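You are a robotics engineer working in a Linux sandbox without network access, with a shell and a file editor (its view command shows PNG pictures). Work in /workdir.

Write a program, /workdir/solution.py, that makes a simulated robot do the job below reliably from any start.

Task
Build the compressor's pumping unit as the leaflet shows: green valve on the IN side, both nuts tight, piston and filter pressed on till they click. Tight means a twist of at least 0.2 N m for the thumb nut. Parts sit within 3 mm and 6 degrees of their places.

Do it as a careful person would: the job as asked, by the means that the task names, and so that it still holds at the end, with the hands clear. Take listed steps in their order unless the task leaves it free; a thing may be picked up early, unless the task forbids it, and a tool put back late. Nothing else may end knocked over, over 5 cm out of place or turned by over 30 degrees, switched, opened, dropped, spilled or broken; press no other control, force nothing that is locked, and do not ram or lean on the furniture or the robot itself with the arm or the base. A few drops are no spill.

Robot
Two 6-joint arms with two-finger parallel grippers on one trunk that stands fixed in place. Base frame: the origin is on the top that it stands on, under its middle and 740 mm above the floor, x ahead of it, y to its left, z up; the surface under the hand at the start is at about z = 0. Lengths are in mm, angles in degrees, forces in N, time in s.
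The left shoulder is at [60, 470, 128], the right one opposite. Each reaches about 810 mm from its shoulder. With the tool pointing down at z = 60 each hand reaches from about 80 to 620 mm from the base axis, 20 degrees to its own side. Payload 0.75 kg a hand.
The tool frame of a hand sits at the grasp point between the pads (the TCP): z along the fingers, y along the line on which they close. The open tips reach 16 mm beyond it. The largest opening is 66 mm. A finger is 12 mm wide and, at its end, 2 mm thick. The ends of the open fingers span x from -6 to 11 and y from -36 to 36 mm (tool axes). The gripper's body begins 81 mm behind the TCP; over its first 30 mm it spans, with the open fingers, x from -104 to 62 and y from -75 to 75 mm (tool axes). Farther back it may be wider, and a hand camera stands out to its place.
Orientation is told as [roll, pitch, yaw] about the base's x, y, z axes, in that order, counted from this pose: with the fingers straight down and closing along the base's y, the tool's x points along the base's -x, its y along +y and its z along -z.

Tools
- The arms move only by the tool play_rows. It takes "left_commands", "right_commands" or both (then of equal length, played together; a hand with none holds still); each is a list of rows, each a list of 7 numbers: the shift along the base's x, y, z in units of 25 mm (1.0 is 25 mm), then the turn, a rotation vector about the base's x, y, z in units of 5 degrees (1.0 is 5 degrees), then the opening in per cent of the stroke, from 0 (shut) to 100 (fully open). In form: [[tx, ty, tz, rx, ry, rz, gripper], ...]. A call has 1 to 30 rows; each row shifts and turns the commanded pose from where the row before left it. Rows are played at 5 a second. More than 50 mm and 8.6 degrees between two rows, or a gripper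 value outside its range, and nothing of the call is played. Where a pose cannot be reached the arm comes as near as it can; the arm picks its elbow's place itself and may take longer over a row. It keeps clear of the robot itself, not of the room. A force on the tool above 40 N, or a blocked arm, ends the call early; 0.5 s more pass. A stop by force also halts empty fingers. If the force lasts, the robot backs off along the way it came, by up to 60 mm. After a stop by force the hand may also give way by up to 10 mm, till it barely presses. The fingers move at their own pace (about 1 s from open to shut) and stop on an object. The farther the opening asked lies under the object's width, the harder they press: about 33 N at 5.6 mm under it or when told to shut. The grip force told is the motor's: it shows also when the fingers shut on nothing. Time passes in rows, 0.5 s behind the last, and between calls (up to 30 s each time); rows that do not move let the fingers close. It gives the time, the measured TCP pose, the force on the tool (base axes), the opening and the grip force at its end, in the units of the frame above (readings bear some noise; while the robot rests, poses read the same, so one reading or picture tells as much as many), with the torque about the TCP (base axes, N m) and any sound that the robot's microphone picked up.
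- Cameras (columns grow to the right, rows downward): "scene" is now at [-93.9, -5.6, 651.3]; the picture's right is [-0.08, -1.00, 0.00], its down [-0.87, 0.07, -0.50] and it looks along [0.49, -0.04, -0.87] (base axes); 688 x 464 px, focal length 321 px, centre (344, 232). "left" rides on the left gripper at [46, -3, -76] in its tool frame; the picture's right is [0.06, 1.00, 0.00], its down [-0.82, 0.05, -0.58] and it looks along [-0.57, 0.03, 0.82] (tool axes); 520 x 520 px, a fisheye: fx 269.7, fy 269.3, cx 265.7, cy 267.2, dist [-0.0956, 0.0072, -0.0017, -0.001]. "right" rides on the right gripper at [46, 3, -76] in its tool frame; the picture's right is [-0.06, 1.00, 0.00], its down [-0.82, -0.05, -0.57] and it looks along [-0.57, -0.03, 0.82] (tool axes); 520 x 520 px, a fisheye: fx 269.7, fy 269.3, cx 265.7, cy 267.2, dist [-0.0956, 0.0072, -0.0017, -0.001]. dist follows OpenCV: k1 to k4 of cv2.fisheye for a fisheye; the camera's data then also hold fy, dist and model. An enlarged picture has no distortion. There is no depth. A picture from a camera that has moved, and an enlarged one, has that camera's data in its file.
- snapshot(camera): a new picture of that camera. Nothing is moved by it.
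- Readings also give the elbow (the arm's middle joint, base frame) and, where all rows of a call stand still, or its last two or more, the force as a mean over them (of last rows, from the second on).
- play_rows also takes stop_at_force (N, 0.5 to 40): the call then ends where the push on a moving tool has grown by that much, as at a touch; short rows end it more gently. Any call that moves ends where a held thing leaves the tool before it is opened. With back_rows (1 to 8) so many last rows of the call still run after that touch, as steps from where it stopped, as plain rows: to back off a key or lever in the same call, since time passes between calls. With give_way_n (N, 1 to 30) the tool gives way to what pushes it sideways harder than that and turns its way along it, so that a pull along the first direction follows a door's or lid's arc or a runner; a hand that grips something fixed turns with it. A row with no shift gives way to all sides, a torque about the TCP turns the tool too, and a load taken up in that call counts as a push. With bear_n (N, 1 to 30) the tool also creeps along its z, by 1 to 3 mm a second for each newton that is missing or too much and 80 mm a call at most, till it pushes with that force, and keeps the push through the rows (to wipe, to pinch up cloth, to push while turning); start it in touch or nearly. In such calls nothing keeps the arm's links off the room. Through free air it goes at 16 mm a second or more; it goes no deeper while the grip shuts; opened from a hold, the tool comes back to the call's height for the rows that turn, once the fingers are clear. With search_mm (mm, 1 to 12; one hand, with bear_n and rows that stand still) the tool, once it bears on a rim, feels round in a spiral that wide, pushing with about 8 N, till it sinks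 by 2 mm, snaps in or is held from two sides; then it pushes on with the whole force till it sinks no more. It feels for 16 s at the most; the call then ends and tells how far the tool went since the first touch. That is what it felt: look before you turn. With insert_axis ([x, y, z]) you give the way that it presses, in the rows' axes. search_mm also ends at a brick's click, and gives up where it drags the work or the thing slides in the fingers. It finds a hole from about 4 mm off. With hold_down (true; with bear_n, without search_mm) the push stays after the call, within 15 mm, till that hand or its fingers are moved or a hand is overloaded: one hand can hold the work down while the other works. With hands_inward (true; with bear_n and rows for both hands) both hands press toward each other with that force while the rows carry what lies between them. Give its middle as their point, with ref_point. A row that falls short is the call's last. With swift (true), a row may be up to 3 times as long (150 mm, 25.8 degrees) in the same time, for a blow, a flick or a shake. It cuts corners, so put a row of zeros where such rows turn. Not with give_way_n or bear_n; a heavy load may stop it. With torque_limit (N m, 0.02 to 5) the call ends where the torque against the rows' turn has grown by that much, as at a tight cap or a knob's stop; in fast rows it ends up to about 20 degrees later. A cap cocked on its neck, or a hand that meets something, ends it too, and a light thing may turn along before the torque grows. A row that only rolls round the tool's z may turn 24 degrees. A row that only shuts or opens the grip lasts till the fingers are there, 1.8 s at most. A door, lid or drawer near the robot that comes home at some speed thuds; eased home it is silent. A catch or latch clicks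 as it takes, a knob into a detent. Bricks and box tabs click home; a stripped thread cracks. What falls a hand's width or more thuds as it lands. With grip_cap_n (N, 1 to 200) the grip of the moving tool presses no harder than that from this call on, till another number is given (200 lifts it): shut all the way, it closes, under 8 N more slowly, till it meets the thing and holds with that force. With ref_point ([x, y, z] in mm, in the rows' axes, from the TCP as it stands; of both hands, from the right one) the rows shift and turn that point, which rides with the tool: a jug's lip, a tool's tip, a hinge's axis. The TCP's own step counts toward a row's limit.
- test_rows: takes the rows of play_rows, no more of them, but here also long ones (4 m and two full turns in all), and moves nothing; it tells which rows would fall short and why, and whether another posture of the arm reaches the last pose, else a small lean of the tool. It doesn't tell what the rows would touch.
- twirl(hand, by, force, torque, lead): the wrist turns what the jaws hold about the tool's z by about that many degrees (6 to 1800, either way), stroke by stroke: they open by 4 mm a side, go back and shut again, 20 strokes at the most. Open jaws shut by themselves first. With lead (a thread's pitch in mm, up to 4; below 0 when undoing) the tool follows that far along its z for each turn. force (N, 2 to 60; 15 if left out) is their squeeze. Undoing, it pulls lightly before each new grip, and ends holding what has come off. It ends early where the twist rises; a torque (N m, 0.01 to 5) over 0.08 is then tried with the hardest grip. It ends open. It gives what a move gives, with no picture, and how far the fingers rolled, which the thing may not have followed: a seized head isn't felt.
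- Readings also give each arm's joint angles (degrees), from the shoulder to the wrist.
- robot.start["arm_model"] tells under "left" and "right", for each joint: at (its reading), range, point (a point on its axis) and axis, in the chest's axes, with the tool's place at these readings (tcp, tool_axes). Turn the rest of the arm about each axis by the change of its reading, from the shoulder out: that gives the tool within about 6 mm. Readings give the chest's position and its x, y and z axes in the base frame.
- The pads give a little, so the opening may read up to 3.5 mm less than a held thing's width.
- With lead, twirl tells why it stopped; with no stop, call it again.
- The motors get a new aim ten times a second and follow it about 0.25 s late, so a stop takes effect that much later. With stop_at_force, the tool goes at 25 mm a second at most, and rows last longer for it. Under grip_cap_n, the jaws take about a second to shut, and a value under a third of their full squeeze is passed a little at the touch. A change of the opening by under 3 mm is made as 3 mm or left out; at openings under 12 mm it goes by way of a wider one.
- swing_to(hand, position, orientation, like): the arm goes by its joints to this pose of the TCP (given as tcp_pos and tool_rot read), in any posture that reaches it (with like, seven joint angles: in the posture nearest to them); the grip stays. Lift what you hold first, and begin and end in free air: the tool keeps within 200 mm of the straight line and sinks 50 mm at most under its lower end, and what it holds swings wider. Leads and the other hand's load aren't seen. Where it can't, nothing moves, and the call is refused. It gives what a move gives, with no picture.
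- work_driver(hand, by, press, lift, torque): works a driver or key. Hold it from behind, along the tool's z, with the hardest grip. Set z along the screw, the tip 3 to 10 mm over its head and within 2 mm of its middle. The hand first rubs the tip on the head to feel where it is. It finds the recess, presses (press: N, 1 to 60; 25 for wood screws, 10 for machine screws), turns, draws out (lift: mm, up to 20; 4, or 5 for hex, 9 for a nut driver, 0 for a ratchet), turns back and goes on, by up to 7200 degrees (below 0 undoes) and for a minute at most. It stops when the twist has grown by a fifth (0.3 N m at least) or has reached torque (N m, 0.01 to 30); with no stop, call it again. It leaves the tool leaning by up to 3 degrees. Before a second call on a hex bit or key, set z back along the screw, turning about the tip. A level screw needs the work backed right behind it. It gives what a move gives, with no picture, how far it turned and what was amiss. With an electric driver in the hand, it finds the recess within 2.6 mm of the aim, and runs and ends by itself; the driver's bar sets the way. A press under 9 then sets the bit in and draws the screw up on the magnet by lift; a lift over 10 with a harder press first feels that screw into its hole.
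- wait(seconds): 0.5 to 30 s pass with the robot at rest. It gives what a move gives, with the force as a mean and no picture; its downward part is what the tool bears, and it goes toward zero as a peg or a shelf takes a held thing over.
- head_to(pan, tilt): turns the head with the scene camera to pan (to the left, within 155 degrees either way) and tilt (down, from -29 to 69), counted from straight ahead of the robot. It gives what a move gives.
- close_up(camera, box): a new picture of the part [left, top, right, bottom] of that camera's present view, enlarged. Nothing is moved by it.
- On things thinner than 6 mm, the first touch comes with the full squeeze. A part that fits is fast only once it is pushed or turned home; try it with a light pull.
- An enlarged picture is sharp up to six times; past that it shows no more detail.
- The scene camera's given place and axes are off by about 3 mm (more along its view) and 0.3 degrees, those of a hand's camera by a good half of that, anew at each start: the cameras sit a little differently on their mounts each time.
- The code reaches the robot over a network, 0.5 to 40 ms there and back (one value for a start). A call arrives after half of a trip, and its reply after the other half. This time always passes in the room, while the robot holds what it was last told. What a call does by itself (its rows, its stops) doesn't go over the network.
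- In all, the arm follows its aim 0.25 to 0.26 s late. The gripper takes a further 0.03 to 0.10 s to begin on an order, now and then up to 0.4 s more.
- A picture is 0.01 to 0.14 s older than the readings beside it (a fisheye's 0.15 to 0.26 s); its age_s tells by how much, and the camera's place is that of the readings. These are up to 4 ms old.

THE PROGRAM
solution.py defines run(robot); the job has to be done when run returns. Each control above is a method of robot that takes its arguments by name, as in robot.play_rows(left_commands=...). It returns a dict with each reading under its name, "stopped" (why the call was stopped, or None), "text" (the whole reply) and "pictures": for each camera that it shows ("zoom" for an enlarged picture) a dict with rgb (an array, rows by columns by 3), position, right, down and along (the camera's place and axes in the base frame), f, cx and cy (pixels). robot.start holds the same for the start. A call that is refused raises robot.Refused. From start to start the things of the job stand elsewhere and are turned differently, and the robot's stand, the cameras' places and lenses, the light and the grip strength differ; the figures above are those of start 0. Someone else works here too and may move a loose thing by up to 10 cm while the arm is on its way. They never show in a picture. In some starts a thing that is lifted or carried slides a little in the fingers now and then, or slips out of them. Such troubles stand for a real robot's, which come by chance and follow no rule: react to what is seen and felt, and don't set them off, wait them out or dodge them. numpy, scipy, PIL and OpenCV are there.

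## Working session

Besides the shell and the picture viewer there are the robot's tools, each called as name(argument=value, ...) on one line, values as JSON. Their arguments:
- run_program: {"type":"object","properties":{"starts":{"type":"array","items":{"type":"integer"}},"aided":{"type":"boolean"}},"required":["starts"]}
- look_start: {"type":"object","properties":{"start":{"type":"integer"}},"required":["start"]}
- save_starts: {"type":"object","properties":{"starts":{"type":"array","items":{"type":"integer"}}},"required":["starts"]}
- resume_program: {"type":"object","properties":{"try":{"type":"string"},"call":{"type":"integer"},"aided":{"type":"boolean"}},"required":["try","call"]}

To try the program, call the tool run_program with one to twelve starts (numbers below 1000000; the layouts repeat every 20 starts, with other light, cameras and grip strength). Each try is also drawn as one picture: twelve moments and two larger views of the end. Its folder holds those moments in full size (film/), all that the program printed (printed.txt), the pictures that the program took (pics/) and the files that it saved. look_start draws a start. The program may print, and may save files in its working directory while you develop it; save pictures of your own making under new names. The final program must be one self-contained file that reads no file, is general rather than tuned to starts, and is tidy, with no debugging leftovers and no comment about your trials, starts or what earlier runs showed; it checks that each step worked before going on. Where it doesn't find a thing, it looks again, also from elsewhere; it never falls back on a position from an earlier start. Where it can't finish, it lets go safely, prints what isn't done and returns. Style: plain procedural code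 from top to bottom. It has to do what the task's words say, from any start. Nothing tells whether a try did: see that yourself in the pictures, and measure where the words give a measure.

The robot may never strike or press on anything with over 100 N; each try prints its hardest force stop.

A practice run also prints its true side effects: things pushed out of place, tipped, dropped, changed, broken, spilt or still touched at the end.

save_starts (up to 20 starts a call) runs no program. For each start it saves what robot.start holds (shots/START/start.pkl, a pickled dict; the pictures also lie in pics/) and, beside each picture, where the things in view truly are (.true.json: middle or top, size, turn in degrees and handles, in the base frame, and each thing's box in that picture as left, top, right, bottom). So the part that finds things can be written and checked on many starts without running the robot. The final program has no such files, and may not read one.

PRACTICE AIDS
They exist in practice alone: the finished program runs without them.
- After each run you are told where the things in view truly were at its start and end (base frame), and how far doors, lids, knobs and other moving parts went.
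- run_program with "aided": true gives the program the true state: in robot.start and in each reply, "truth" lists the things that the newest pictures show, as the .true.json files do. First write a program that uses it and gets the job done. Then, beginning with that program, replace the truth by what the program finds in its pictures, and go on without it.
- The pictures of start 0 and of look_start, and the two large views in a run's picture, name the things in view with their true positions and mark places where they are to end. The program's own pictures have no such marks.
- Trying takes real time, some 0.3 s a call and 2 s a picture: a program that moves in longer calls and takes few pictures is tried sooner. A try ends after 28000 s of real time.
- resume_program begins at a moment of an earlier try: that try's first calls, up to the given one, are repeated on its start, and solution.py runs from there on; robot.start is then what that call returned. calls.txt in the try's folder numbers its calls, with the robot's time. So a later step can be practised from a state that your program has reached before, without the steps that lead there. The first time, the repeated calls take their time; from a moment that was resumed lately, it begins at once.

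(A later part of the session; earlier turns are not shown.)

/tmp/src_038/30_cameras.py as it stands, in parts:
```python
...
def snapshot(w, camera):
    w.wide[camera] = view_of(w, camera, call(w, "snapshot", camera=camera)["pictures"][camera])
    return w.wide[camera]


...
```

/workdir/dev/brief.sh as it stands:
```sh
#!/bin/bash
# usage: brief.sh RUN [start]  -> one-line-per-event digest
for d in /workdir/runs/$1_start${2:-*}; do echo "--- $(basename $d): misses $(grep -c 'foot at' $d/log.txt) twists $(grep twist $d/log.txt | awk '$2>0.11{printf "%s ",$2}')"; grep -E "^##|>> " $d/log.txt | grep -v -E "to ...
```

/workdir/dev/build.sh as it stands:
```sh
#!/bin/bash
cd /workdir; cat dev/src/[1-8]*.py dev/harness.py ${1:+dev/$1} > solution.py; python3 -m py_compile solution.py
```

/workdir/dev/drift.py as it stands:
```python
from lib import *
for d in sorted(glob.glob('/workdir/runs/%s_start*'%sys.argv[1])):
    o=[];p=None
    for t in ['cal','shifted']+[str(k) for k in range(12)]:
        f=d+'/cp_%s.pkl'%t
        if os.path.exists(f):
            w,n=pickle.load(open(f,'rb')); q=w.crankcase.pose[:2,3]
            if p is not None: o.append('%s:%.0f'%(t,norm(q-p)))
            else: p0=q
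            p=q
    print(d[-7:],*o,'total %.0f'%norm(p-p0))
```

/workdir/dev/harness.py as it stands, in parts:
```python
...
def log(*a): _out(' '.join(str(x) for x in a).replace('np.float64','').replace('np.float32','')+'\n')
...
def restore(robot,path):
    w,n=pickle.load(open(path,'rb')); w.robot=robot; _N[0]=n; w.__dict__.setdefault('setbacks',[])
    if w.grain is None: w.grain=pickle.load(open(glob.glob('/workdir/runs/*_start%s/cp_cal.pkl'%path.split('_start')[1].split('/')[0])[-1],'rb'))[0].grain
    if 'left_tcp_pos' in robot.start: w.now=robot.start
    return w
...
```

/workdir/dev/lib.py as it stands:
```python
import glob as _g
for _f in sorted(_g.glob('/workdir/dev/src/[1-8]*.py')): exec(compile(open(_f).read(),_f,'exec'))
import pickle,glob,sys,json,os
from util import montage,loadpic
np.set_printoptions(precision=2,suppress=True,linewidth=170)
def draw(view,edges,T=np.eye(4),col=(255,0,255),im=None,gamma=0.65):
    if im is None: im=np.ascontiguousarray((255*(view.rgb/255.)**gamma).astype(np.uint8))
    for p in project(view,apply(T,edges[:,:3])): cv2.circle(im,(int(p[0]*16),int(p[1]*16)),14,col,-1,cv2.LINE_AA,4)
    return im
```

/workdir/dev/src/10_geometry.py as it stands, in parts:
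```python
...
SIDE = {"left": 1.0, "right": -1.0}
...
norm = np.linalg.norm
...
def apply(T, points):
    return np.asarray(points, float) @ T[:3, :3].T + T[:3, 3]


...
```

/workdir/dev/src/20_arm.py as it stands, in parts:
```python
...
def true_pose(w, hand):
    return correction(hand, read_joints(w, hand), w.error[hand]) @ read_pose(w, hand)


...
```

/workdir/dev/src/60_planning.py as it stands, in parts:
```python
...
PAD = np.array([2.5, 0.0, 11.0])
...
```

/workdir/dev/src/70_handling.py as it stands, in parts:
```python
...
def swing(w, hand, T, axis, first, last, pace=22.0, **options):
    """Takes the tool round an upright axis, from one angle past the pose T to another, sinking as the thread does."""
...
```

run_program(starts=[122,124,125,127,128,130,131,132,133,136,138,139])

```text
start 122: the program ran to its end; ended at 1320 s after 781 calls; force stops 0; side effects: none; picture: runs/072_start122/film.png
truly, at the start (base frame, mm): cylinder liner middle [489.0, 392.0, 25.0], turned -88.0 degrees; finned cylinder middle [390.0, 205.0, 23.0], turned -82.0 degrees; valve plate middle [153.0, 148.0, 5.0], turned 59.0 degrees; inlet valve middle [413.0, -306.0, 10.0], turned -2.0 degrees; outlet valve middle [193.0, -193.0, 10.0], turned 13.0 degrees; cylinder head middle [83.0, -112.0, 18.0], turned -165.0 degrees; black spacer middle [108.0, -285.0, 4.0], turned -126.0 degrees; black spacer middle [352.0, -63.0, 4.0], turned -128.0 degrees; piston middle [185.0, 313.0, 14.0], turned -134.0 degrees; thumb nut middle [433.0, -79.0, 7.0], turned 150.0 degrees; thumb nut middle [334.0, -200.0, 7.0], turned 130.0 degrees; intake filter middle [94.0, 28.0, 15.0], turned 36.0 degrees; pump crankcase middle [280.0, 80.0, 81.0], turned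 -90.0 degrees; leaflet middle [574.0, -41.0, 133.0], turned -87.0 degrees
truly, at the end (base frame, mm): finned cylinder middle [264.0, 86.0, 89.0], turned -93.0 degrees; valve plate middle [264.0, 86.0, 117.0], turned -93.0 degrees; cylinder head middle [264.0, 86.0, 140.0], turned 86.0 degrees; thumb nut middle [266.0, 119.0, 160.0], turned 33.0 degrees; thumb nut middle [262.0, 51.0, 160.0], turned -79.0 degrees; intake filter middle [264.0, 86.0, 168.0], turned -173.0 degrees; pressure gauge middle [240.0, 723.0, 43.0], turned -90.0 degrees; regulator bonnet middle [355.0, 720.0, 32.0], turned -90.0 degrees; wooden stand middle [240.0, 775.0, 11.0], turned -90.0 degrees
Trouble with the nut: the nut is not where it was

start 124: the program ran to its end; ended at 1558 s after 979 calls; force stops 0; side effects: none; picture: runs/072_start124/film.png
truly, at the start (base frame, mm): cylinder liner middle [200.0, 357.0, 25.0], turned 50.0 degrees; finned cylinder middle [162.0, 238.0, 23.0], turned -25.0 degrees; valve plate middle [259.0, 74.0, 5.0], turned -157.0 degrees; inlet valve middle [114.0, -220.0, 10.0], turned -148.0 degrees; outlet valve middle [157.0, 137.0, 10.0], turned -38.0 degrees; cylinder head middle [240.0, -163.0, 18.0], turned 26.0 degrees; black spacer middle [22.0, 123.0, 4.0], turned -8.0 degrees; black spacer middle [-49.0, -198.0, 4.0], turned -2.0 degrees; piston middle [39.0, 286.0, 14.0], turned 106.0 degrees; thumb nut middle [236.0, -69.0, 7.0], turned 157.0 degrees; thumb nut middle [420.0, -219.0, 7.0], turned -144.0 degrees; intake filter middle [128.0, -274.0, 15.0], turned -156.0 degrees; leaflet middle [452.0, 52.0, 133.0], turned -96.0 degrees; pump crankcase middle [130.0, 30.0, 81.0], turned -90.0 degrees
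truly, at the end (base frame, mm): finned cylinder middle [154.0, 32.0, 89.0], turned 89.0 degrees; valve plate middle [154.0, 32.0, 117.0], turned 88.0 degrees; cylinder head middle [154.0, 32.0, 140.0], turned 88.0 degrees; thumb nut middle [155.0, 66.0, 160.0], turned -154.0 degrees; thumb nut middle [153.0, -2.0, 160.0], turned -66.0 degrees; intake filter middle [154.0, 32.0, 168.0], turned -136.0 degrees; regulator bonnet middle [205.0, 670.0, 32.0], turned -90.0 degrees; wooden stand middle [90.0, 725.0, 11.0], turned -90.0 degrees
Trouble with the liner: the liner is not where it was

start 125: the program ran to its end; ended at 1220 s after 764 calls; force stops 0; side effects: none; picture: runs/072_start125/film.png
truly, at the start (base frame, mm): cylinder liner middle [84.0, 192.0, 25.0], turned -123.0 degrees; finned cylinder middle [353.0, 26.0, 23.0], turned 176.0 degrees; valve plate middle [454.0, 257.0, 5.0], turned -150.0 degrees; inlet valve middle [155.0, 96.0, 10.0], turned 148.0 degrees; outlet valve middle [140.0, -107.0, 10.0], turned 35.0 degrees; cylinder head middle [17.0, -120.0, 18.0], turned -13.0 degrees; black spacer middle [354.0, -191.0, 4.0], turned -140.0 degrees; black spacer middle [296.0, -399.0, 4.0], turned 118.0 degrees; piston middle [265.0, 327.0, 14.0], turned 137.0 degrees; thumb nut middle [313.0, -209.0, 7.0], turned -92.0 degrees; thumb nut middle [359.0, -288.0, 7.0], turned 132.0 degrees; intake filter middle [70.0, -241.0, 15.0], turned 99.0 degrees; pump crankcase middle [230.0, -20.0, 81.0], turned -90.0 degrees; leaflet middle [540.0, -36.0, 133.0], turned -87.0 degrees
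truly, at the end (base frame, mm): cylinder liner middle [218.0, -19.0, 87.0], turned -67.0 degrees; finned cylinder middle [219.0, -19.0, 89.0], turned -91.0 degrees; valve plate middle [219.0, -19.0, 117.0], turned -91.0 degrees; inlet valve middle [220.0, -8.0, 126.0], turned 161.0 degrees; outlet valve middle [219.0, -31.0, 126.0], turned 123.0 degrees; cylinder head middle [219.0, -20.0, 140.0], turned -91.0 degrees; black spacer middle [220.0, 14.0, 150.0], turned -111.0 degrees; piston middle [219.0, -19.0, 86.0], turned 77.0 degrees; thumb nut middle [219.0, 15.0, 160.0], turned 60.0 degrees; thumb nut middle [218.0, -53.0, 160.0], turned -69.0 degrees; intake filter middle [219.0, -20.0, 168.0], turned 61.0 degrees; pressure gauge middle [190.0, 623.0, 43.0], turned -90.0 degrees; regulator bonnet middle [305.0, 620.0, 32.0], turned -90.0 degrees; wooden stand middle [190.0, 675.0, 11.0], turned -90.0 degrees; blue coupler middle [190.0, 727.0, 34.0], turned -90.0 degrees; valve plunger middle [280.0, 750.0, 25.0], turned -90.0 degrees
Trouble with the finned cylinder: the hand cannot get to its place
Trouble with the finned cylinder: stopped in row 11 (left hand): the held thing left the tool; the commanded pose 
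Trouble with the nut: the nut is not where it was

start 127: the program ran to its end; ended at 1278 s after 760 calls; force stops 0; side effects: none; picture: runs/072_start127/film.png
truly, at the start (base frame, mm): cylinder liner middle [283.0, 336.0, 25.0], turned -133.0 degrees; finned cylinder middle [353.0, 245.0, 23.0], turned 165.0 degrees; valve plate middle [402.0, 113.0, 5.0], turned -64.0 degrees; inlet valve middle [146.0, 16.0, 10.0], turned -75.0 degrees; outlet valve middle [186.0, 29.0, 10.0], turned -94.0 degrees; cylinder head middle [242.0, -171.0, 18.0], turned -23.0 degrees; black spacer middle [332.0, -201.0, 4.0], turned 8.0 degrees; black spacer middle [438.0, -122.0, 4.0], turned 180.0 degrees; piston middle [263.0, 224.0, 14.0], turned 62.0 degrees; thumb nut middle [326.0, -344.0, 7.0], turned 129.0 degrees; thumb nut middle [439.0, -43.0, 7.0], turned 120.0 degrees; intake filter middle [11.0, -180.0, 15.0], turned 76.0 degrees; pump crankcase middle [280.0, -20.0, 81.0], turned -90.0 degrees; leaflet middle [587.0, 100.0, 133.0], turned -85.0 degrees
truly, at the end (base frame, mm): cylinder liner middle [266.0, -26.0, 87.0], turned -179.0 degrees; finned cylinder middle [266.0, -26.0, 89.0], turned -91.0 degrees; valve plate middle [266.0, -26.0, 117.0], turned -91.0 degrees; inlet valve middle [266.0, -14.0, 126.0], turned -16.0 degrees; outlet valve middle [266.0, -37.0, 126.0], turned -95.0 degrees; cylinder head middle [266.0, -27.0, 140.0], turned 89.0 degrees; black spacer middle [265.0, -60.0, 150.0], turned 21.0 degrees; black spacer middle [267.0, 7.0, 150.0], turned -168.0 degrees; thumb nut middle [267.0, 8.0, 160.0], turned -63.0 degrees; thumb nut middle [266.0, -60.0, 160.0], turned -96.0 degrees; intake filter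 middle [266.0, -27.0, 168.0], turned 60.0 degrees; pressure gauge middle [240.0, 623.0, 43.0], turned -90.0 degrees; regulator bonnet middle [355.0, 620.0, 32.0], turned -90.0 degrees; wooden stand middle [240.0, 675.0, 11.0], turned -90.0 degrees; valve plunger middle [330.0, 750.0, 25.0], turned -90.0 degrees

start 128: the program ran to its end; ended at 1347 s after 797 calls; force stops 0; side effects: none; picture: runs/072_start128/film.png
truly, at the start (base frame, mm): cylinder liner middle [236.0, 152.0, 25.0], turned -22.0 degrees; finned cylinder middle [427.0, 205.0, 23.0], turned -116.0 degrees; valve plate middle [334.0, 245.0, 5.0], turned -100.0 degrees; inlet valve middle [272.0, -154.0, 10.0], turned 91.0 degrees; outlet valve middle [510.0, 65.0, 10.0], turned 118.0 degrees; cylinder head middle [391.0, -176.0, 18.0], turned -92.0 degrees; black spacer middle [321.0, -158.0, 4.0], turned 163.0 degrees; black spacer middle [238.0, -36.0, 4.0], turned 58.0 degrees; piston middle [493.0, 308.0, 14.0], turned 17.0 degrees; thumb nut middle [149.0, -69.0, 7.0], turned -76.0 degrees; thumb nut middle [340.0, -354.0, 7.0], turned -24.0 degrees; intake filter middle [440.0, 106.0, 15.0], turned -121.0 degrees; pump crankcase middle [330.0, 30.0, 81.0], turned -90.0 degrees; leaflet middle [652.0, -26.0, 133.0], turned -89.0 degrees
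truly, at the end (base frame, mm): finned cylinder middle [315.0, 22.0, 89.0], turned 85.0 degrees; valve plate middle [315.0, 21.0, 117.0], turned -95.0 degrees; cylinder head middle [315.0, 20.0, 140.0], turned -95.0 degrees; black spacer middle [312.0, -13.0, 150.0], turned 173.0 degrees; black spacer middle [319.0, 55.0, 150.0], turned 7.0 degrees; thumb nut middle [319.0, 55.0, 160.0], turned 96.0 degrees; thumb nut middle [313.0, -13.0, 160.0], turned 65.0 degrees; intake filter middle [315.0, 20.0, 168.0], turned -117.0 degrees; pressure gauge middle [290.0, 673.0, 43.0], turned -90.0 degrees; regulator bonnet middle [405.0, 670.0, 32.0], turned -90.0 degrees; wooden stand middle [290.0, 725.0, 11.0], turned -90.0 degrees; blue coupler middle [290.0, 777.0, 34.0], turned -90.0 degrees; valve plunger middle [380.0, 800.0, 25.0], turned -90.0 degrees
Trouble with the liner: the liner is not where it was
Trouble with the nut: stopped in row 6 (left hand): the held thing left the tool; the commanded pose i

start 130: the program ran to its end; ended at 1242 s after 733 calls; force stops 2, the hardest at 43 N; side effects: none; picture: runs/072_start130/film.png
truly, at the start (base frame, mm): cylinder liner middle [256.0, 205.0, 25.0], turned -145.0 degrees; finned cylinder middle [319.0, 16.0, 23.0], turned -163.0 degrees; valve plate middle [172.0, 132.0, 5.0], turned -1.0 degrees; inlet valve middle [394.0, -170.0, 10.0], turned -18.0 degrees; outlet valve middle [301.0, -344.0, 10.0], turned -114.0 degrees; cylinder head middle [428.0, -409.0, 18.0], turned -176.0 degrees; black spacer middle [205.0, -461.0, 4.0], turned 4.0 degrees; black spacer middle [408.0, -12.0, 4.0], turned -22.0 degrees; piston middle [44.0, 187.0, 14.0], turned 105.0 degrees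; thumb nut middle [173.0, -391.0, 7.0], turned -83.0 degrees; thumb nut middle [304.0, -404.0, 7.0], turned 107.0 degrees; intake filter middle [112.0, -70.0, 15.0], turned -50.0 degrees; regulator bonnet middle [305.0, 520.0, 32.0], turned -90.0 degrees; pressure gauge middle [190.0, 523.0, 43.0], turned -90.0 degrees; valve plunger middle [280.0, 650.0, 25.0], turned -90.0 degrees; wooden stand middle [190.0, 575.0, 11.0], turned -90.0 degrees
truly, at the end (base frame, mm): cylinder liner middle [219.0, -120.0, 87.0], turned -144.0 degrees; finned cylinder middle [219.0, -120.0, 89.0], turned -90.0 degrees; valve plate middle [219.0, -118.0, 117.0], turned 90.0 degrees; inlet valve middle [220.0, -107.0, 126.0], turned 27.0 degrees; cylinder head middle [220.0, -120.0, 140.0], turned -90.0 degrees; black spacer middle [220.0, -153.0, 150.0], turned -25.0 degrees; piston middle [220.0, -119.0, 86.0], turned -179.0 degrees; thumb nut middle [219.0, -153.0, 160.0], turned 55.0 degrees; thumb nut middle [220.0, -85.0, 160.0], turned -70.0 degrees; intake filter middle [220.0, -120.0, 168.0], turned -71.0 degrees; pressure gauge middle [190.0, 523.0, 43.0], turned -90.0 degrees; regulator bonnet middle [305.0, 520.0, 32.0], turned -90.0 degrees; blue coupler middle [190.0, 627.0, 34.0], turned -90.0 degrees; wooden stand middle [190.0, 575.0, 11.0], turned -90.0 degrees; valve plunger middle [280.0, 650.0, 25.0], turned -90.0 degrees; regulator block middle [210.0, 800.0, 19.0], turned -90.0 degrees

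start 131: the program ran to its end; ended at 1290 s after 769 calls; force stops 0; side effects: none; picture: runs/072_start131/film.png
truly, at the start (base frame, mm): cylinder liner middle [142.0, 114.0, 25.0], turned -6.0 degrees; finned cylinder middle [463.0, 52.0, 23.0], turned 95.0 degrees; valve plate middle [425.0, 331.0, 5.0], turned 81.0 degrees; inlet valve middle [337.0, -331.0, 10.0], turned -173.0 degrees; outlet valve middle [354.0, 197.0, 10.0], turned 37.0 degrees; cylinder head middle [146.0, -101.0, 18.0], turned -177.0 degrees; black spacer middle [458.0, 154.0, 4.0], turned 8.0 degrees; black spacer middle [362.0, -142.0, 4.0], turned -73.0 degrees; piston middle [309.0, 320.0, 14.0], turned 167.0 degrees; thumb nut middle [247.0, -207.0, 7.0], turned 170.0 degrees; thumb nut middle [389.0, -244.0, 7.0], turned -6.0 degrees; intake filter middle [268.0, -93.0, 15.0], turned 163.0 degrees; pump crankcase middle [330.0, 30.0, 81.0], turned -90.0 degrees; leaflet middle [666.0, 52.0, 133.0], turned -89.0 degrees
truly, at the end (base frame, mm): finned cylinder middle [313.0, 19.0, 89.0], turned -96.0 degrees; valve plate middle [313.0, 19.0, 117.0], turned 85.0 degrees; cylinder head middle [312.0, 18.0, 140.0], turned 85.0 degrees; black spacer middle [309.0, -15.0, 150.0], turned -64.0 degrees; thumb nut middle [316.0, 53.0, 160.0], turned 18.0 degrees; thumb nut middle [310.0, -15.0, 160.0], turned 29.0 degrees; intake filter middle [312.0, 18.0, 168.0], turned -80.0 degrees; pressure gauge middle [290.0, 673.0, 43.0], turned -90.0 degrees; regulator bonnet middle [405.0, 670.0, 32.0], turned -90.0 degrees; wooden stand middle [290.0, 725.0, 11.0], turned -90.0 degrees; blue coupler middle [290.0, 777.0, 34.0], turned -90.0 degrees; valve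 plunger middle [380.0, 800.0, 25.0], turned -90.0 degrees
Trouble with the nut: the nut is not where it was

start 132: the program ran to its end; ended at 1391 s after 844 calls; force stops 0; side effects: none; picture: runs/072_start132/film.png
truly, at the start (base frame, mm): cylinder liner middle [340.0, 179.0, 25.0], turned 129.0 degrees; finned cylinder middle [34.0, 152.0, 23.0], turned 146.0 degrees; valve plate middle [306.0, 14.0, 5.0], turned -53.0 degrees; inlet valve middle [72.0, -225.0, 10.0], turned 147.0 degrees; outlet valve middle [236.0, -330.0, 10.0], turned 52.0 degrees; cylinder head middle [193.0, -175.0, 18.0], turned 82.0 degrees; black spacer middle [312.0, -329.0, 4.0], turned -62.0 degrees; black spacer middle [127.0, -271.0, 4.0], turned 87.0 degrees; piston middle [177.0, 224.0, 14.0], turned 130.0 degrees; thumb nut middle [72.0, -37.0, 7.0], turned -20.0 degrees; thumb nut middle [42.0, -104.0, 7.0], turned 43.0 degrees; intake filter middle [315.0, -167.0, 15.0], turned 7.0 degrees; regulator bonnet middle [255.0, 620.0, 32.0], turned -90.0 degrees; valve plunger middle [230.0, 750.0, 25.0], turned -90.0 degrees; wooden stand middle [140.0, 675.0, 11.0], turned -90.0 degrees; leaflet middle [510.0, -76.0, 133.0], turned -93.0 degrees
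truly, at the end (base frame, mm): finned cylinder middle [193.0, 3.0, 89.0], turned -93.0 degrees; valve plate middle [194.0, 2.0, 117.0], turned -93.0 degrees; cylinder head middle [194.0, 1.0, 140.0], turned 88.0 degrees; black spacer middle [195.0, 36.0, 150.0], turned 25.0 degrees; black spacer middle [192.0, -33.0, 150.0], turned 54.0 degrees; thumb nut middle [192.0, -32.0, 160.0], turned 128.0 degrees; thumb nut middle [195.0, 36.0, 160.0], turned 91.0 degrees; intake filter middle [194.0, 1.0, 168.0], turned 133.0 degrees; regulator bonnet middle [255.0, 620.0, 32.0], turned -90.0 degrees; pressure gauge middle [140.0, 623.0, 43.0], turned -90.0 degrees; wooden stand middle [140.0, 675.0, 11.0], turned -90.0 degrees; valve plunger middle [230.0, 750.0, 25.0], turned -90.0 degrees

start 133: the program ran to its end; ended at 1381 s after 815 calls; force stops 0; side effects: none; picture: runs/072_start133/film.png
truly, at the start (base frame, mm): cylinder liner middle [411.0, 257.0, 25.0], turned 23.0 degrees; finned cylinder middle [332.0, 213.0, 23.0], turned 87.0 degrees; valve plate middle [218.0, 304.0, 5.0], turned -126.0 degrees; inlet valve middle [231.0, -209.0, 10.0], turned 56.0 degrees; outlet valve middle [392.0, 3.0, 10.0], turned 92.0 degrees; cylinder head middle [184.0, -97.0, 18.0], turned -174.0 degrees; black spacer middle [174.0, -25.0, 4.0], turned -75.0 degrees; black spacer middle [220.0, -342.0, 4.0], turned 28.0 degrees; piston middle [338.0, -119.0, 14.0], turned -57.0 degrees; thumb nut middle [381.0, -287.0, 7.0], turned 25.0 degrees; thumb nut middle [84.0, -187.0, 7.0], turned 168.0 degrees; intake filter middle [315.0, -183.0, 15.0], turned 29.0 degrees; pump crankcase middle [280.0, 30.0, 81.0], turned -90.0 degrees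; leaflet middle [604.0, 18.0, 133.0], turned -89.0 degrees
truly, at the end (base frame, mm): finned cylinder middle [265.0, 32.0, 89.0], turned 89.0 degrees; valve plate middle [265.0, 32.0, 117.0], turned -91.0 degrees; cylinder head middle [266.0, 31.0, 140.0], turned 89.0 degrees; thumb nut middle [267.0, 66.0, 160.0], turned 56.0 degrees; thumb nut middle [266.0, -2.0, 160.0], turned 141.0 degrees; intake filter middle [266.0, 31.0, 168.0], turned -17.0 degrees; pressure gauge middle [240.0, 673.0, 43.0], turned -90.0 degrees; regulator bonnet middle [355.0, 670.0, 32.0], turned -90.0 degrees; wooden stand middle [240.0, 725.0, 11.0], turned -90.0 degrees; blue coupler middle [240.0, 777.0, 34.0], turned -90.0 degrees; valve plunger middle [330.0, 800.0, 25.0], turned -90.0 degrees

start 136: the program ran to its end; ended at 1433 s after 911 calls; force stops 0; side effects: none; picture: runs/072_start136/film.png
truly, at the start (base frame, mm): cylinder liner middle [323.0, 9.0, 25.0], turned 162.0 degrees; finned cylinder middle [251.0, 224.0, 23.0], turned -154.0 degrees; valve plate middle [47.0, 313.0, 5.0], turned -65.0 degrees; inlet valve middle [295.0, -266.0, 10.0], turned 86.0 degrees; outlet valve middle [245.0, -187.0, 10.0], turned 111.0 degrees; cylinder head middle [179.0, -220.0, 18.0], turned 87.0 degrees; black spacer middle [71.0, -181.0, 4.0], turned -66.0 degrees; black spacer middle [267.0, -19.0, 4.0], turned 127.0 degrees; piston middle [157.0, 229.0, 14.0], turned 173.0 degrees; thumb nut middle [151.0, -374.0, 7.0], turned 149.0 degrees; thumb nut middle [-48.0, -273.0, 7.0], turned -54.0 degrees; intake filter middle [2.0, -138.0, 15.0], turned -78.0 degrees; regulator bonnet middle [255.0, 620.0, 32.0], turned -90.0 degrees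; pressure gauge middle [140.0, 623.0, 43.0], turned -90.0 degrees; valve plunger middle [230.0, 750.0, 25.0], turned -90.0 degrees; wooden stand middle [140.0, 675.0, 11.0], turned -90.0 degrees
truly, at the end (base frame, mm): finned cylinder middle [169.0, -18.0, 89.0], turned 90.0 degrees; valve plate middle [170.0, -19.0, 117.0], turned -91.0 degrees; cylinder head middle [169.0, -18.0, 140.0], turned 90.0 degrees; black spacer middle [169.0, -53.0, 150.0], turned 8.0 degrees; black spacer middle [169.0, 16.0, 150.0], turned 142.0 degrees; thumb nut middle [170.0, 15.0, 160.0], turned 121.0 degrees; thumb nut middle [169.0, -53.0, 160.0], turned 113.0 degrees; intake filter middle [169.0, -18.0, 168.0], turned 150.0 degrees; regulator bonnet middle [255.0, 620.0, 32.0], turned -90.0 degrees; pressure gauge middle [140.0, 623.0, 43.0], turned -90.0 degrees; wooden stand middle [140.0, 675.0, 11.0], turned -90.0 degrees
Trouble with the valve plate: the valve plate is not where it was

start 138: the program ran to its end; ended at 1239 s after 737 calls; force stops 0; side effects: none; picture: runs/072_start138/film.png
truly, at the start (base frame, mm): cylinder liner middle [84.0, 37.0, 25.0], turned -87.0 degrees; finned cylinder middle [93.0, 185.0, 23.0], turned 96.0 degrees; valve plate middle [231.0, 248.0, 5.0], turned 70.0 degrees; inlet valve middle [254.0, 0.0, 10.0], turned -16.0 degrees; outlet valve middle [339.0, -258.0, 10.0], turned 56.0 degrees; cylinder head middle [236.0, -521.0, 18.0], turned -145.0 degrees; black spacer middle [391.0, -375.0, 4.0], turned -178.0 degrees; black spacer middle [259.0, -430.0, 4.0], turned 147.0 degrees; piston middle [338.0, 2.0, 14.0], turned 85.0 degrees; thumb nut middle [313.0, -301.0, 7.0], turned 90.0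 degrees; thumb nut middle [351.0, -167.0, 7.0], turned -18.0 degrees; intake filter middle [175.0, -390.0, 15.0], turned -47.0 degrees; regulator bonnet middle [305.0, 520.0, 32.0], turned -90.0 degrees; pressure gauge middle [190.0, 523.0, 43.0], turned -90.0 degrees; blue coupler middle [190.0, 627.0, 34.0], turned -90.0 degrees; wooden stand middle [190.0, 575.0, 11.0], turned -90.0 degrees
truly, at the end (base frame, mm): cylinder liner middle [217.0, -127.0, 87.0], turned -128.0 degrees; finned cylinder middle [217.0, -128.0, 89.0], turned 90.0 degrees; valve plate middle [218.0, -128.0, 117.0], turned 90.0 degrees; cylinder head middle [217.0, -128.0, 140.0], turned -90.0 degrees; black spacer middle [217.0, -161.0, 150.0], turned -164.0 degrees; piston middle [217.0, -127.0, 86.0], turned 100.0 degrees; thumb nut middle [217.0, -161.0, 160.0], turned -116.0 degrees; thumb nut middle [217.0, -93.0, 160.0], turned 121.0 degrees; intake filter middle [217.0, -128.0, 168.0], turned -131.0 degrees; pressure gauge middle [190.0, 523.0, 43.0], turned -90.0 degrees; regulator bonnet middle [305.0, 520.0, 32.0], turned -90.0 degrees; blue coupler middle [190.0, 627.0, 34.0], turned -90.0 degrees; wooden stand middle [190.0, 575.0, 11.0], turned -90.0 degrees; valve plunger middle [280.0, 650.0, 25.0], turned -90.0 degrees; regulator block middle [210.0, 800.0, 19.0], turned -90.0 degrees; pump crankcase middle [227.0, -127.0, 81.0], turned -90.0 degrees
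Trouble with the finned cylinder: the hand cannot get to its place

start 139: the program ran to its end; ended at 1511 s after 988 calls; force stops 0; side effects: none; picture: runs/072_start139/film.png
truly, at the start (base frame, mm): cylinder liner middle [288.0, 286.0, 25.0], turned -62.0 degrees; finned cylinder middle [-16.0, 222.0, 23.0], turned -126.0 degrees; valve plate middle [288.0, 166.0, 5.0], turned -61.0 degrees; inlet valve middle [291.0, 67.0, 10.0], turned 35.0 degrees; outlet valve middle [333.0, -274.0, 10.0], turned -98.0 degrees; cylinder head middle [-6.0, -273.0, 18.0], turned 128.0 degrees; black spacer middle [304.0, -88.0, 4.0], turned -131.0 degrees; black spacer middle [438.0, -157.0, 4.0], turned 95.0 degrees; piston middle [119.0, 233.0, 14.0], turned 62.0 degrees; thumb nut middle [269.0, -311.0, 7.0], turned -152.0 degrees; thumb nut middle [84.0, -90.0, 7.0], turned -168.0 degrees; intake filter middle [396.0, -241.0, 15.0], turned 69.0 degrees; leaflet middle [487.0, 116.0, 133.0], turned -84.0 degrees; pump crankcase middle [180.0, -20.0, 81.0], turned -90.0 degrees
truly, at the end (base frame, mm): finned cylinder middle [168.0, -21.0, 89.0], turned -90.0 degrees; valve plate middle [169.0, -22.0, 117.0], turned -91.0 degrees; cylinder head middle [168.0, -23.0, 140.0], turned 89.0 degrees; black spacer middle [168.0, 12.0, 150.0], turned 166.0 degrees; black spacer middle [168.0, -56.0, 150.0], turned 124.0 degrees; thumb nut middle [169.0, 12.0, 160.0], turned 167.0 degrees; thumb nut middle [168.0, -56.0, 160.0], turned -89.0 degrees; intake filter middle [168.0, -23.0, 168.0], turned -91.0 degrees; regulator bonnet middle [255.0, 620.0, 32.0], turned -90.0 degrees; pressure gauge middle [140.0, 623.0, 43.0], turned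 -90.0 degrees; wooden stand middle [140.0, 675.0, 11.0], turned -90.0 degrees; blue coupler middle [140.0, 727.0, 34.0], turned -90.0 degrees; valve plunger middle [230.0, 750.0, 25.0], turned -90.0 degrees
```

```bash
cd /workdir; cp -r dev/src dev/src_072; dev/brief.sh 072; python3 dev/drift.py 072 2>&1 | tail -14
```

```text
--- 072_start122: misses 12 twists 0.12 0.24 0.23 0.27 0.23 0.12 0.28 0.27 0.24 
--- 072_start124: misses 12 twists 0.12 0.28 0.29 0.27 0.12 0.23 0.29 0.30 
--- 072_start125: misses 12 twists 0.12 0.16 0.21 0.23 0.22 0.20 0.12 0.22 0.31 0.27 
  >> 132 play_rows stopped in row 11 (left hand): the held thing left the tool; the commanded pose is now the measured one
--- 072_start127: misses 13 twists 0.12 0.20 0.20 0.19 0.24 0.22 0.16 0.12 0.19 0.19 0.25 0.18 0.24 0.19 
--- 072_start128: misses 12 twists 0.12 0.31 0.29 0.35 0.12 0.28 0.30 0.24 
  >> 341 play_rows stopped in row 6 (left hand): the held thing left the tool; the commanded pose is now the measured one
--- 072_start130: misses 12 twists 0.12 0.20 0.20 0.22 0.17 0.20 0.23 0.12 0.23 0.17 0.16 0.20 0.23 0.22 
  >> 664 play_rows stopped in row 2 (right hand): the force on the tool passed its limit at 40 N (the readings are from after the
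  >> 687 play_rows stopped in row 2 (right hand): the force on the tool passed its limit at 43 N (the readings are from after the
--- 072_start131: misses 12 twists 0.12 0.27 0.27 0.30 0.12 0.30 0.25 0.27 
  >> 109 play_rows left hand out of reach, approached as fa:row 16 (row 16: joint 5 at its end (1 is at the shoulder); short by 10.0 mm and 5.0 degree
  >> 110 play_rows left hand out of reach, approached as fa:row 2 (row 2: joint 5 at its end (1 is at the shoulder); short by 5.0 mm and 3.0 degrees)
--- 072_start132: misses 14 twists 0.12 0.17 0.22 0.21 0.20 0.22 0.12 0.21 0.20 0.20 0.19 0.25 0.19 
--- 072_start133: misses 12 twists 0.12 0.29 0.28 0.30 0.12 0.31 0.29 0.35 
--- 072_start136: misses 12 twists 0.12 0.21 0.25 0.18 0.20 0.21 0.12 0.20 0.22 0.28 0.23 
--- 072_start138: misses 12 twists 0.12 0.25 0.26 0.28 0.12 0.29 0.25 0.27 
--- 072_start139: misses 12 twists 0.12 0.23 0.19 0.25 0.20 0.14 0.20 0.12 0.23 0.23 0.23 0.22 
tart122 0:1 1:0 2:0 3:1 4:0 5:1 6:1 7:0 8:1 9:4 10:6 11:2 total 8
tart124 shifted:33 0:0 1:1 2:0 3:3 4:2 5:1 6:1 7:1 8:0 9:0 10:0 11:1 total 34
tart125 0:1 1:0 2:2 3:1 4:2 5:1 6:0 7:0 8:0 9:0 10:2 11:0 total 1
tart127 0:0 1:1 2:1 3:1 4:1 5:1 6:1 7:1 8:0 9:3 10:6 11:1 total 8
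tart128 0:1 1:0 2:1 3:1 4:1 5:1 6:1 7:0 8:1 9:1 10:9 11:2 total 10
tart130 0:1 1:1 2:1 3:1 4:1 5:0 6:0 7:1 8:0 9:1 10:0 11:0 total 0
tart131 0:1 1:1 2:0 3:2 4:1 5:2 6:0 7:1 8:0 9:1 10:12 11:2 total 13
tart132 shifted:32 0:1 1:1 2:0 3:2 4:1 5:1 6:1 7:1 8:1 9:1 10:3 11:2 total 32
tart133 0:1 1:0 2:0 3:4 4:1 5:0 6:1 7:0 8:1 9:2 10:2 11:2 total 3
tart136 0:1 1:1 2:1 3:2 4:1 5:2 6:0 7:2 8:2 9:1 10:1 11:2 total 3
tart138 0:0 1:1 2:1 3:2 4:0 5:0 6:0 7:1 8:0 9:4 10:3 11:0 total 8
tart139 0:0 1:1 2:1 3:3 4:1 5:0 6:1 7:1 8:1 9:2 10:3 11:0 total 2
```

View /workdir/runs/072_start131/film.png

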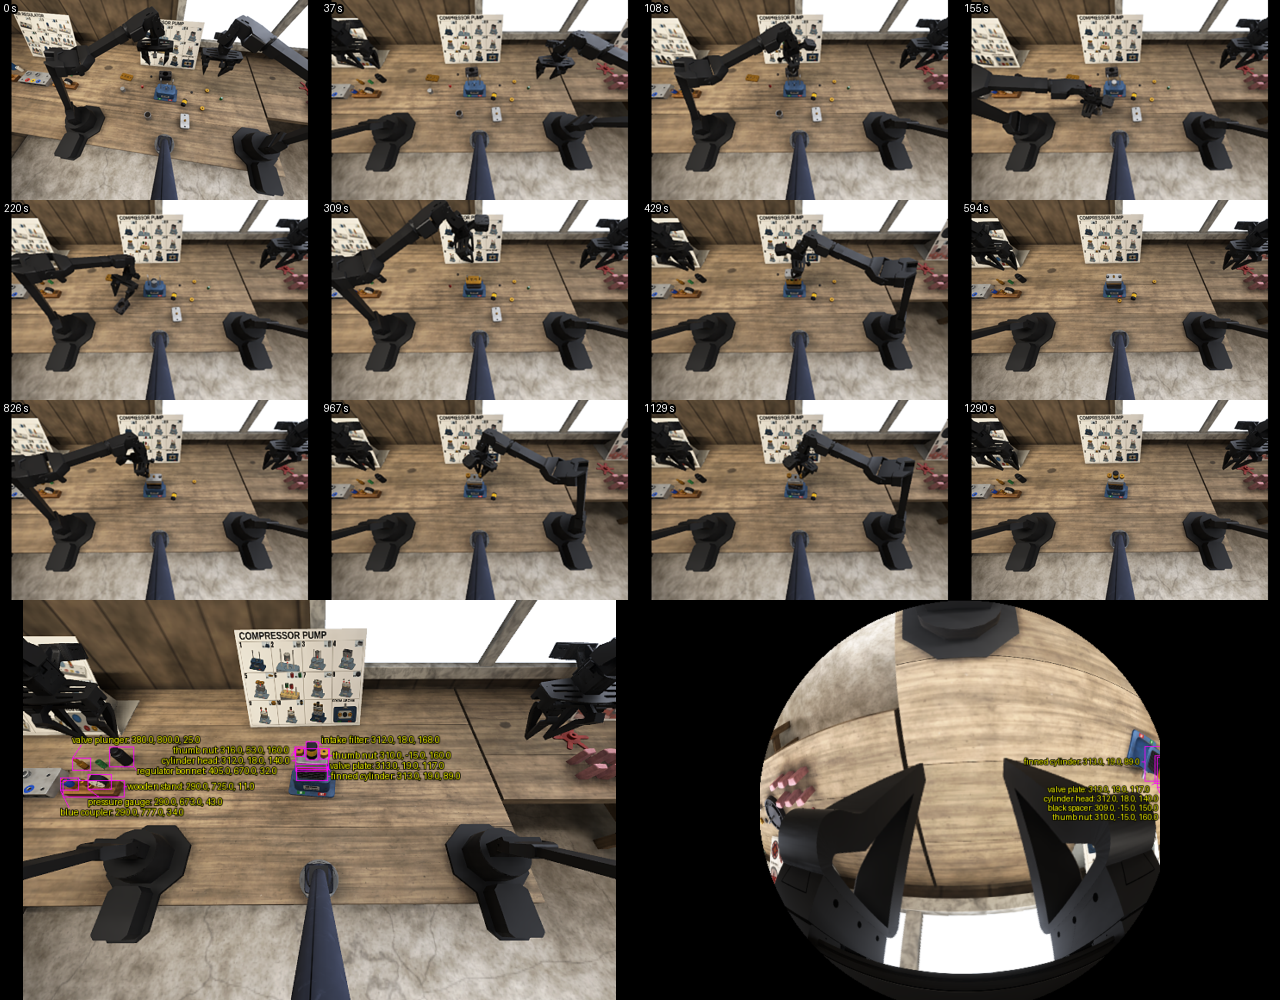

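```bash
cd /workdir; grep -l -E "twist.*\[\(" runs/*/log.txt; for f in $(grep -l -E "twist.*\[\(" runs/*/log.txt | tail -4); do echo $f; grep twist $f | awk '{print $2, $(NF-2), $(NF-1), $NF}' | tail -22 | tr '\n' ';'; echo; done; grep -E "checkpoint (8|9|10)|gripped" runs/072_start130/log.txt | tail -8; cat shots/0/pics/*scene*.true.json 2>/dev/null | head -c 600; ls shots/0 shots/0/pics
```

```text
== checkpoint 8 call 295 t 480.7
  gripped 24.7 30.3 [ 0.5 -0.3 -1.1]
== checkpoint 9 call 471 t 796.4
  gripped 25.1 24.1 [-0.6 -0.8 -0.6]
== checkpoint 10 call 644 t 1112.6
  gripped 28.7 29.8 [-0.1 -0.2 -0. ]
  gripped 28.5 28.9 [ 0.6 -0.5  0. ]
  gripped 27.9 29.7 [0.5 1.  0.1]
{"time_s": 0.0, "things": [{"name": "cylinder liner", "centre": [447.0, 167.0, 25.0], "size": [38.0, 38.0, 50.0], "yaw": 58.0, "tilt": 0, "foot_top_z": [0.0, 50.0], "box": [250, 165, 269, 189]}, {"name": "finned cylinder", "centre": [386.0, 326.0, 23.0], "size": [88.0, 52.0, 46.0], "yaw": 18.0, "tilt": 0, "foot_top_z": [0.0, 46.0], "box": [175, 180, 209, 224]}, {"name": "valve plate", "centre": [451.0, -27.0, 5.0], "size": [88.0, 52.0, 10.0], "yaw": -94.0, "tilt": 0, "foot_top_z": [0.0, 10.0], "box": [320, 167, 354, 185]}, {"name": "inlet valve", "centre": [116.0, -75.0, 10.0], "size": [16.0, shots/0:
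pics
start.pkl

shots/0/pics:
000_left.json
000_left.png
000_left.true.json
000_right.json
000_right.png
000_right.true.json
000_scene.json
000_scene.png
000_scene.true.json
```

```bash
cd /workdir; grep -n -E "torque grew|^nut|checkpoint (8|9|10)|twist 0.[1-3]" runs/072_start130/log.txt | cut -c1-120; cat > dev/expH.py <<'E'
def run(robot):
    w=restore(robot,'/workdir/runs/072_start130/cp_8.pkl')
    import sys
    h=min(SIDE,key=lambda h:w.now[h+'_opening']); w.opening[h]=26-9
    T=true_pose(w,h); axis=apply(T,PAD); a=0; high=0
    snapshot(w,h)
    while a<330 and high<8:
        r=swing(w,h,T,axis,-a,-a-4,0.5 if high else 2,rest=0); a+=4
        nut=min((x for x in r.get('truth',[]) if 'nut' in x['name']),key=lambda x:norm(np.array(x['centre'])-axis),default=None)
        head=[x['yaw'] for x in r.get('truth',[]) if 'head' in x['name']]
        log(a,round(r[h+'_ft_torque'][2],3),nut and (nut['yaw'],nut['foot_top_z']),head)
        high+=r[h+'_ft_torque'][2]>0.12
E
dev/build.sh expH.py
```

```text
108:== checkpoint 8 call 295 t 480.7
109:nut right leans -0/-0 cost 0.0/2.0 True 300  t 480.7 call 297
139:  >> 381 play_rows stopped in row 6 (right hand): the torque grew by the amount asked; the commanded pose is now the
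140:  twist 0.12 z 154.8 [ 2.9 -1.  14.7] 25.1 24.4 
143:  twist 0.20 z 154.5 [ 1.2 -0.7 16.5] 24.9 29.5 
146:  twist 0.20 z 154.4 [ 1.7 -0.2 15.9] 24.9 29.5 
149:  twist 0.22 z 154.4 [ 1.8 -0.5 16.8] 25.1 30.2 
152:  twist 0.17 z 154.4 [ 3.2 -0.5 14.4] 24.9 29.6 
155:  twist 0.20 z 154.3 [ 2.5 -0.3 16.4] 25.1 30.2 
158:  twist 0.23 z 154.3 [ 1.9 -0.3 15.9] 25.1 29.7 
160:== checkpoint 9 call 471 t 796.4
161:nut right leans -5/-5 cost 0.0/2.1 True 300  t 796.4 call 472
191:  >> 556 play_rows stopped in row 6 (right hand): the torque grew by the amount asked; the commanded pose is now the
192:  twist 0.12 z 154.7 [ 3.7 -0.7 14.9] 25.1 24.8 
195:  twist 0.23 z 154.3 [ 1.5 -0.4 16.3] 24.9 28.5 
198:  twist 0.17 z 154.4 [ 1.6 -0.4 15.5] 24.9 24.6 
201:  twist 0.16 z 154.2 [ 1.3 -0.6 15.9] 24.9 30.0 
204:  twist 0.20 z 154.3 [ 1.2 -0.7 16.4] 24.9 29.5 
207:  twist 0.23 z 154.3 [ 1.7 -0.4 16.2] 25.1 30.0 
210:  twist 0.22 z 154.3 [ 2.2 -0.6 16.3] 24.9 29.9 
212:== checkpoint 10 call 644 t 1112.6
```

resume_program(try="072_start130", call=380, aided=true)

```text
start 130: the program ran to its end; ended at 652 s after 24 calls; force stops 0; side effects: pump nut1 is still touched; picture: runs/073_start130/film.png
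truly, at the start (base frame, mm): cylinder liner middle [256.0, 205.0, 25.0], turned -145.0 degrees; finned cylinder middle [319.0, 16.0, 23.0], turned -163.0 degrees; valve plate middle [172.0, 132.0, 5.0], turned -1.0 degrees; inlet valve middle [394.0, -170.0, 10.0], turned -18.0 degrees; outlet valve middle [301.0, -344.0, 10.0], turned -114.0 degrees; cylinder head middle [428.0, -409.0, 18.0], turned -176.0 degrees; black spacer middle [205.0, -461.0, 4.0], turned 4.0 degrees; black spacer middle [408.0, -12.0, 4.0], turned -22.0 degrees; piston middle [44.0, 187.0, 14.0], turned 105.0 degrees; thumb nut middle [173.0, -391.0, 7.0], turned -83.0 degrees; thumb nut middle [304.0, -404.0, 7.0], turned 107.0 degrees; intake filter middle [112.0, -70.0, 15.0], turned -50.0 degrees; regulator bonnet middle [305.0, 520.0, 32.0], turned -90.0 degrees; pressure gauge middle [190.0, 523.0, 43.0], turned -90.0 degrees; valve plunger middle [280.0, 650.0, 25.0], turned -90.0 degrees; wooden stand middle [190.0, 575.0, 11.0], turned -90.0 degrees
truly, at the end (base frame, mm): cylinder liner middle [219.0, -121.0, 87.0], turned -143.0 degrees; finned cylinder middle [219.0, -121.0, 89.0], turned -89.0 degrees; valve plate middle [219.0, -120.0, 117.0], turned 91.0 degrees; cylinder head middle [220.0, -121.0, 140.0], turned -90.0 degrees; black spacer middle [220.0, -154.0, 150.0], turned -23.0 degrees; thumb nut middle [173.0, -391.0, 7.0], turned -83.0 degrees; thumb nut middle [219.0, -87.0, 160.0], turned -50.0 degrees; intake filter middle [112.0, -70.0, 15.0], turned -50.0 degrees; pump crankcase middle [229.0, -121.0, 81.0], turned -89.0 degrees; pressure gauge middle [190.0, 523.0, 43.0], turned -90.0 degrees; regulator bonnet middle [305.0, 520.0, 32.0], turned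 -90.0 degrees; blue coupler middle [190.0, 627.0, 34.0], turned -90.0 degrees; wooden stand middle [190.0, 575.0, 11.0], turned -90.0 degrees; valve plunger middle [280.0, 650.0, 25.0], turned -90.0 degrees; leaflet middle [552.0, -93.0, 133.0], turned -95.0 degrees; regulator block middle [210.0, 800.0, 19.0], turned -90.0 degrees
```

```bash
cd /workdir; cat runs/073_start130/log.txt | tail -24
```

```text
4 0.03 (19.0, [154.0, 167.0]) [-90.0]
8 0.05 (14.0, [154.0, 167.0]) [-90.0]
12 0.07 (11.0, [154.0, 167.0]) [-90.0]
16 0.02 (6.0, [154.0, 167.0]) [-90.0]
20 0.07 (2.0, [154.0, 167.0]) [-90.0]
24 0.08 (-1.0, [154.0, 167.0]) [-90.0]
28 0.06 (-5.0, [154.0, 167.0]) [-90.0]
32 0.07 (-10.0, [154.0, 167.0]) [-90.0]
36 0.06 (-14.0, [154.0, 167.0]) [-90.0]
40 0.04 (-17.0, [154.0, 167.0]) [-90.0]
44 0.08 (-22.0, [154.0, 167.0]) [-90.0]
48 0.06 (-25.0, [154.0, 167.0]) [-90.0]
52 0.05 (-29.0, [154.0, 167.0]) [-90.0]
56 0.12 (-33.0, [154.0, 167.0]) [-90.0]
60 0.1 (-37.0, [154.0, 167.0]) [-90.0]
64 0.14 (-41.0, [154.0, 167.0]) [-90.0]
68 0.17 (-44.0, [154.0, 167.0]) [-90.0]
72 0.15 (-46.0, [154.0, 167.0]) [-90.0]
76 0.18 (-48.0, [154.0, 167.0]) [-90.0]
80 0.18 (-49.0, [154.0, 167.0]) [-90.0]
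84 0.14 (-49.0, [154.0, 167.0]) [-90.0]
88 0.16 (-49.0, [154.0, 167.0]) [-90.0]
92 0.14 (-50.0, [154.0, 167.0]) [-90.0]
```

```bash
cd /workdir; for s in 122 125 131 138; do echo "--- $s"; grep -B4 -A1 "^##" runs/072_start$s/log.txt | cut -c1-170; done; echo --- 130; sed -n 213,240p runs/072_start130/log.txt | cut -c1-150
```

```text
--- 122
  sink 9>7.4 16>15.7 9>5.9 3>0.6 left 0.5 [2.7, 2.8, 13.0]
  down at [-0.3 -0.5  0.8] tips were 32.1
nut left leans 5/5 cost 0.0/2.1 True 300  t 609.7 call 369
[41]  locate nut [ 0.1  0.3 -0. ] 0.0
## Trouble with the nut: the nut is not where it was
survey cra[271  83] nut[ 337 -198] nut[431  55] fil[113  43]L missing []
--- 125
  aside [55.  0.  0.] 28 6.0
[10]  fit crankcase [-0.3  0.   0.1] [0. 0. 0.] [0.77, 0.73] 97
[11]  fit finned cylinder [ 0.2 -0.2 -0.1] [-0.2  0.2  0.1] [0.9] 352
  settle [1.7 1.5 7.7] [-3.6  0.1  1.9] [3.  0.5 1.8] [-2.1 -1.1  0.6] [ 2.9  0.7 -1. ] [-4.5 -0.3 -4. ] [3.5 1.5 3.8]
## Trouble with the finned cylinder: the hand cannot get to its place
  >> 132 play_rows stopped in row 11 (left hand): the held thing left the tool; the commanded pose is now the measured one
## Trouble with the finned cylinder: stopped in row 11 (left hand): the held thing left the tool; the commanded pose 
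survey cra[223 -21] nut[ 315 -209] nut[ 361 -289] val[458 256] fin[287 196] spa[ 356 -192] spa[ 298 -400] fil[  70 -218]L hea[  20 -119] gre[159  96] red[ 143 -107] missi
--
[57]  seated 0.0 [0.  0.3 0.4] 0.99 172
== checkpoint 9 call 538 t 859.5
nut right leans -0/-0 cost 0.0/2.0 True 300  t 859.5 call 539
[58]  locate nut [0.8 0.6 0. ] 0.0
## Trouble with the nut: the nut is not where it was
survey cra[222 -19] nut[ 383 -232] fil[  70 -218]L missing []
--- 131
  sink 9>9.5 16>15.7 7>4.7 left -0.1 [1.3, -0.8, 9.3]
  down at [ 0.2 -1.6  0.7] tips were 31.8
nut left leans -0/0 cost 0.0/1.9 True 300  t 576.2 call 353
[41]  locate nut [ 3.4 -3.9  0. ] 0.02
## Trouble with the nut: the nut is not where it was
survey cra[319  31] nut[243  -1] nut[ 390 -242] fil[248 -85]L missing []
--- 138
  down at [-1.4 -1.6 -0.5] tips were 54.8
finned cylinder right leans 20/20 cost 1.2/2.0 True   t 221.2 call 126
[11]  locate finned cylinder [ 0.   1.3 -0.4] 0.93
  settle [ 4.3 -0.   7.5] [ 2.8 -2.1 -0.2] [ 4.5 -1.8  2.4] [ 6.4 -1.4 -0.9] [ 8.  -1.3 -0.1] [ 7.6 -1.7 -0.1] [ 7.6 -2.5 -0.9]
## Trouble with the finned cylinder: the hand cannot get to its place
survey cra[ 221 -121] val[231 245] fin[170  34] nut[ 352 -168] nut[ 315 -302] spa[ 392 -375] spa[ 261 -431] gre[256  -1] fil[ 191 -406]L red[ 341 -259] hea[ 238 -521] mis
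--- 130
filter right leans 5/5 cost 8.7/21.3 [ 217.  -379.1   14.8]  rough t 1112.6 call 645
[71]  locate filter [ 0.7 -0.   1.4] 0.85
  settle [-1.4 -0.4  9. ] [ 0.1 -0.1  0.3]
  gripped 28.7 29.8 [-0.1 -0.2 -0. ]
[72]  fit filter [-4.1 -1.4 -0.5] [-0.4  1.6 -0.1] [0.45, 0.75] 192
  >> 664 play_rows stopped in row 2 (right hand): the force on the tool passed its limit at 40 N (the readings are from after the
  down at [-1.1 -0.5 -0.1] tips were 38.3
filter right leans -40/50 cost 1.3/5.4 [ 278. -360.    0.]   t 1146.7 call 668
[73]  locate filter [2.8 1.1 0.5] 0.92
  settle [-0.3 -0.2  9.3] [ 0.2 -0.1  0.5]
  gripped 28.5 28.9 [ 0.6 -0.5  0. ]
[74]  fit filter [-0.5  0.4 -0.2] [-0.1 -0.4 -0.5] [0.91] 161
  >> 687 play_rows stopped in row 2 (right hand): the force on the tool passed its limit at 43 N (the readings are from after the
  down at [4.5 4.6 0.1] tips were 43.3
filter right leans -0/0 cost 0.0/0.0 True   t 1186.5 call 691
[75]  locate filter [-0.6 -0.1  0.1] 0.88
  settle [-0.4 -0.   9.3] [0.4 0.6 0.3]
  gripped 27.9 29.7 [0.5 1.  0.1]
[76]  fit crankcase [-0.2 -0.2  0.2] [ 0.   0.  -0.2] [0.92] 193
[77]  fit filter [-0.7  0.  -1.6] [-0.4  0.  -0. ] [0.97] 159
  settle [ 1.3 -0.7  9. ] [-1.   0.  -0.7] [-0.2  0.2  0.8]
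  sink 9>9.4 9>7.0 left 0.5 [0.1, 2.3, 12.8]
  foot at [-0.6  0.3  0.5]
[78]  fit crankcase [ 0.1  0.1 -0.2] [0. 0. 0.] [0.87] 219
  settle [-0.5 -0.8 10.1] [ 1.1 -0.6 -2.2] [-0.5  0.7  1.3]
  >> 726 play_rows snap
  sink 8>5.1 3>-0.0 3>1.2 left -0.3 [-0.6, -3.4, 17.7]
[79]  seated 0.0 [-0.1 -0.5  0.1] 0.89 174
```

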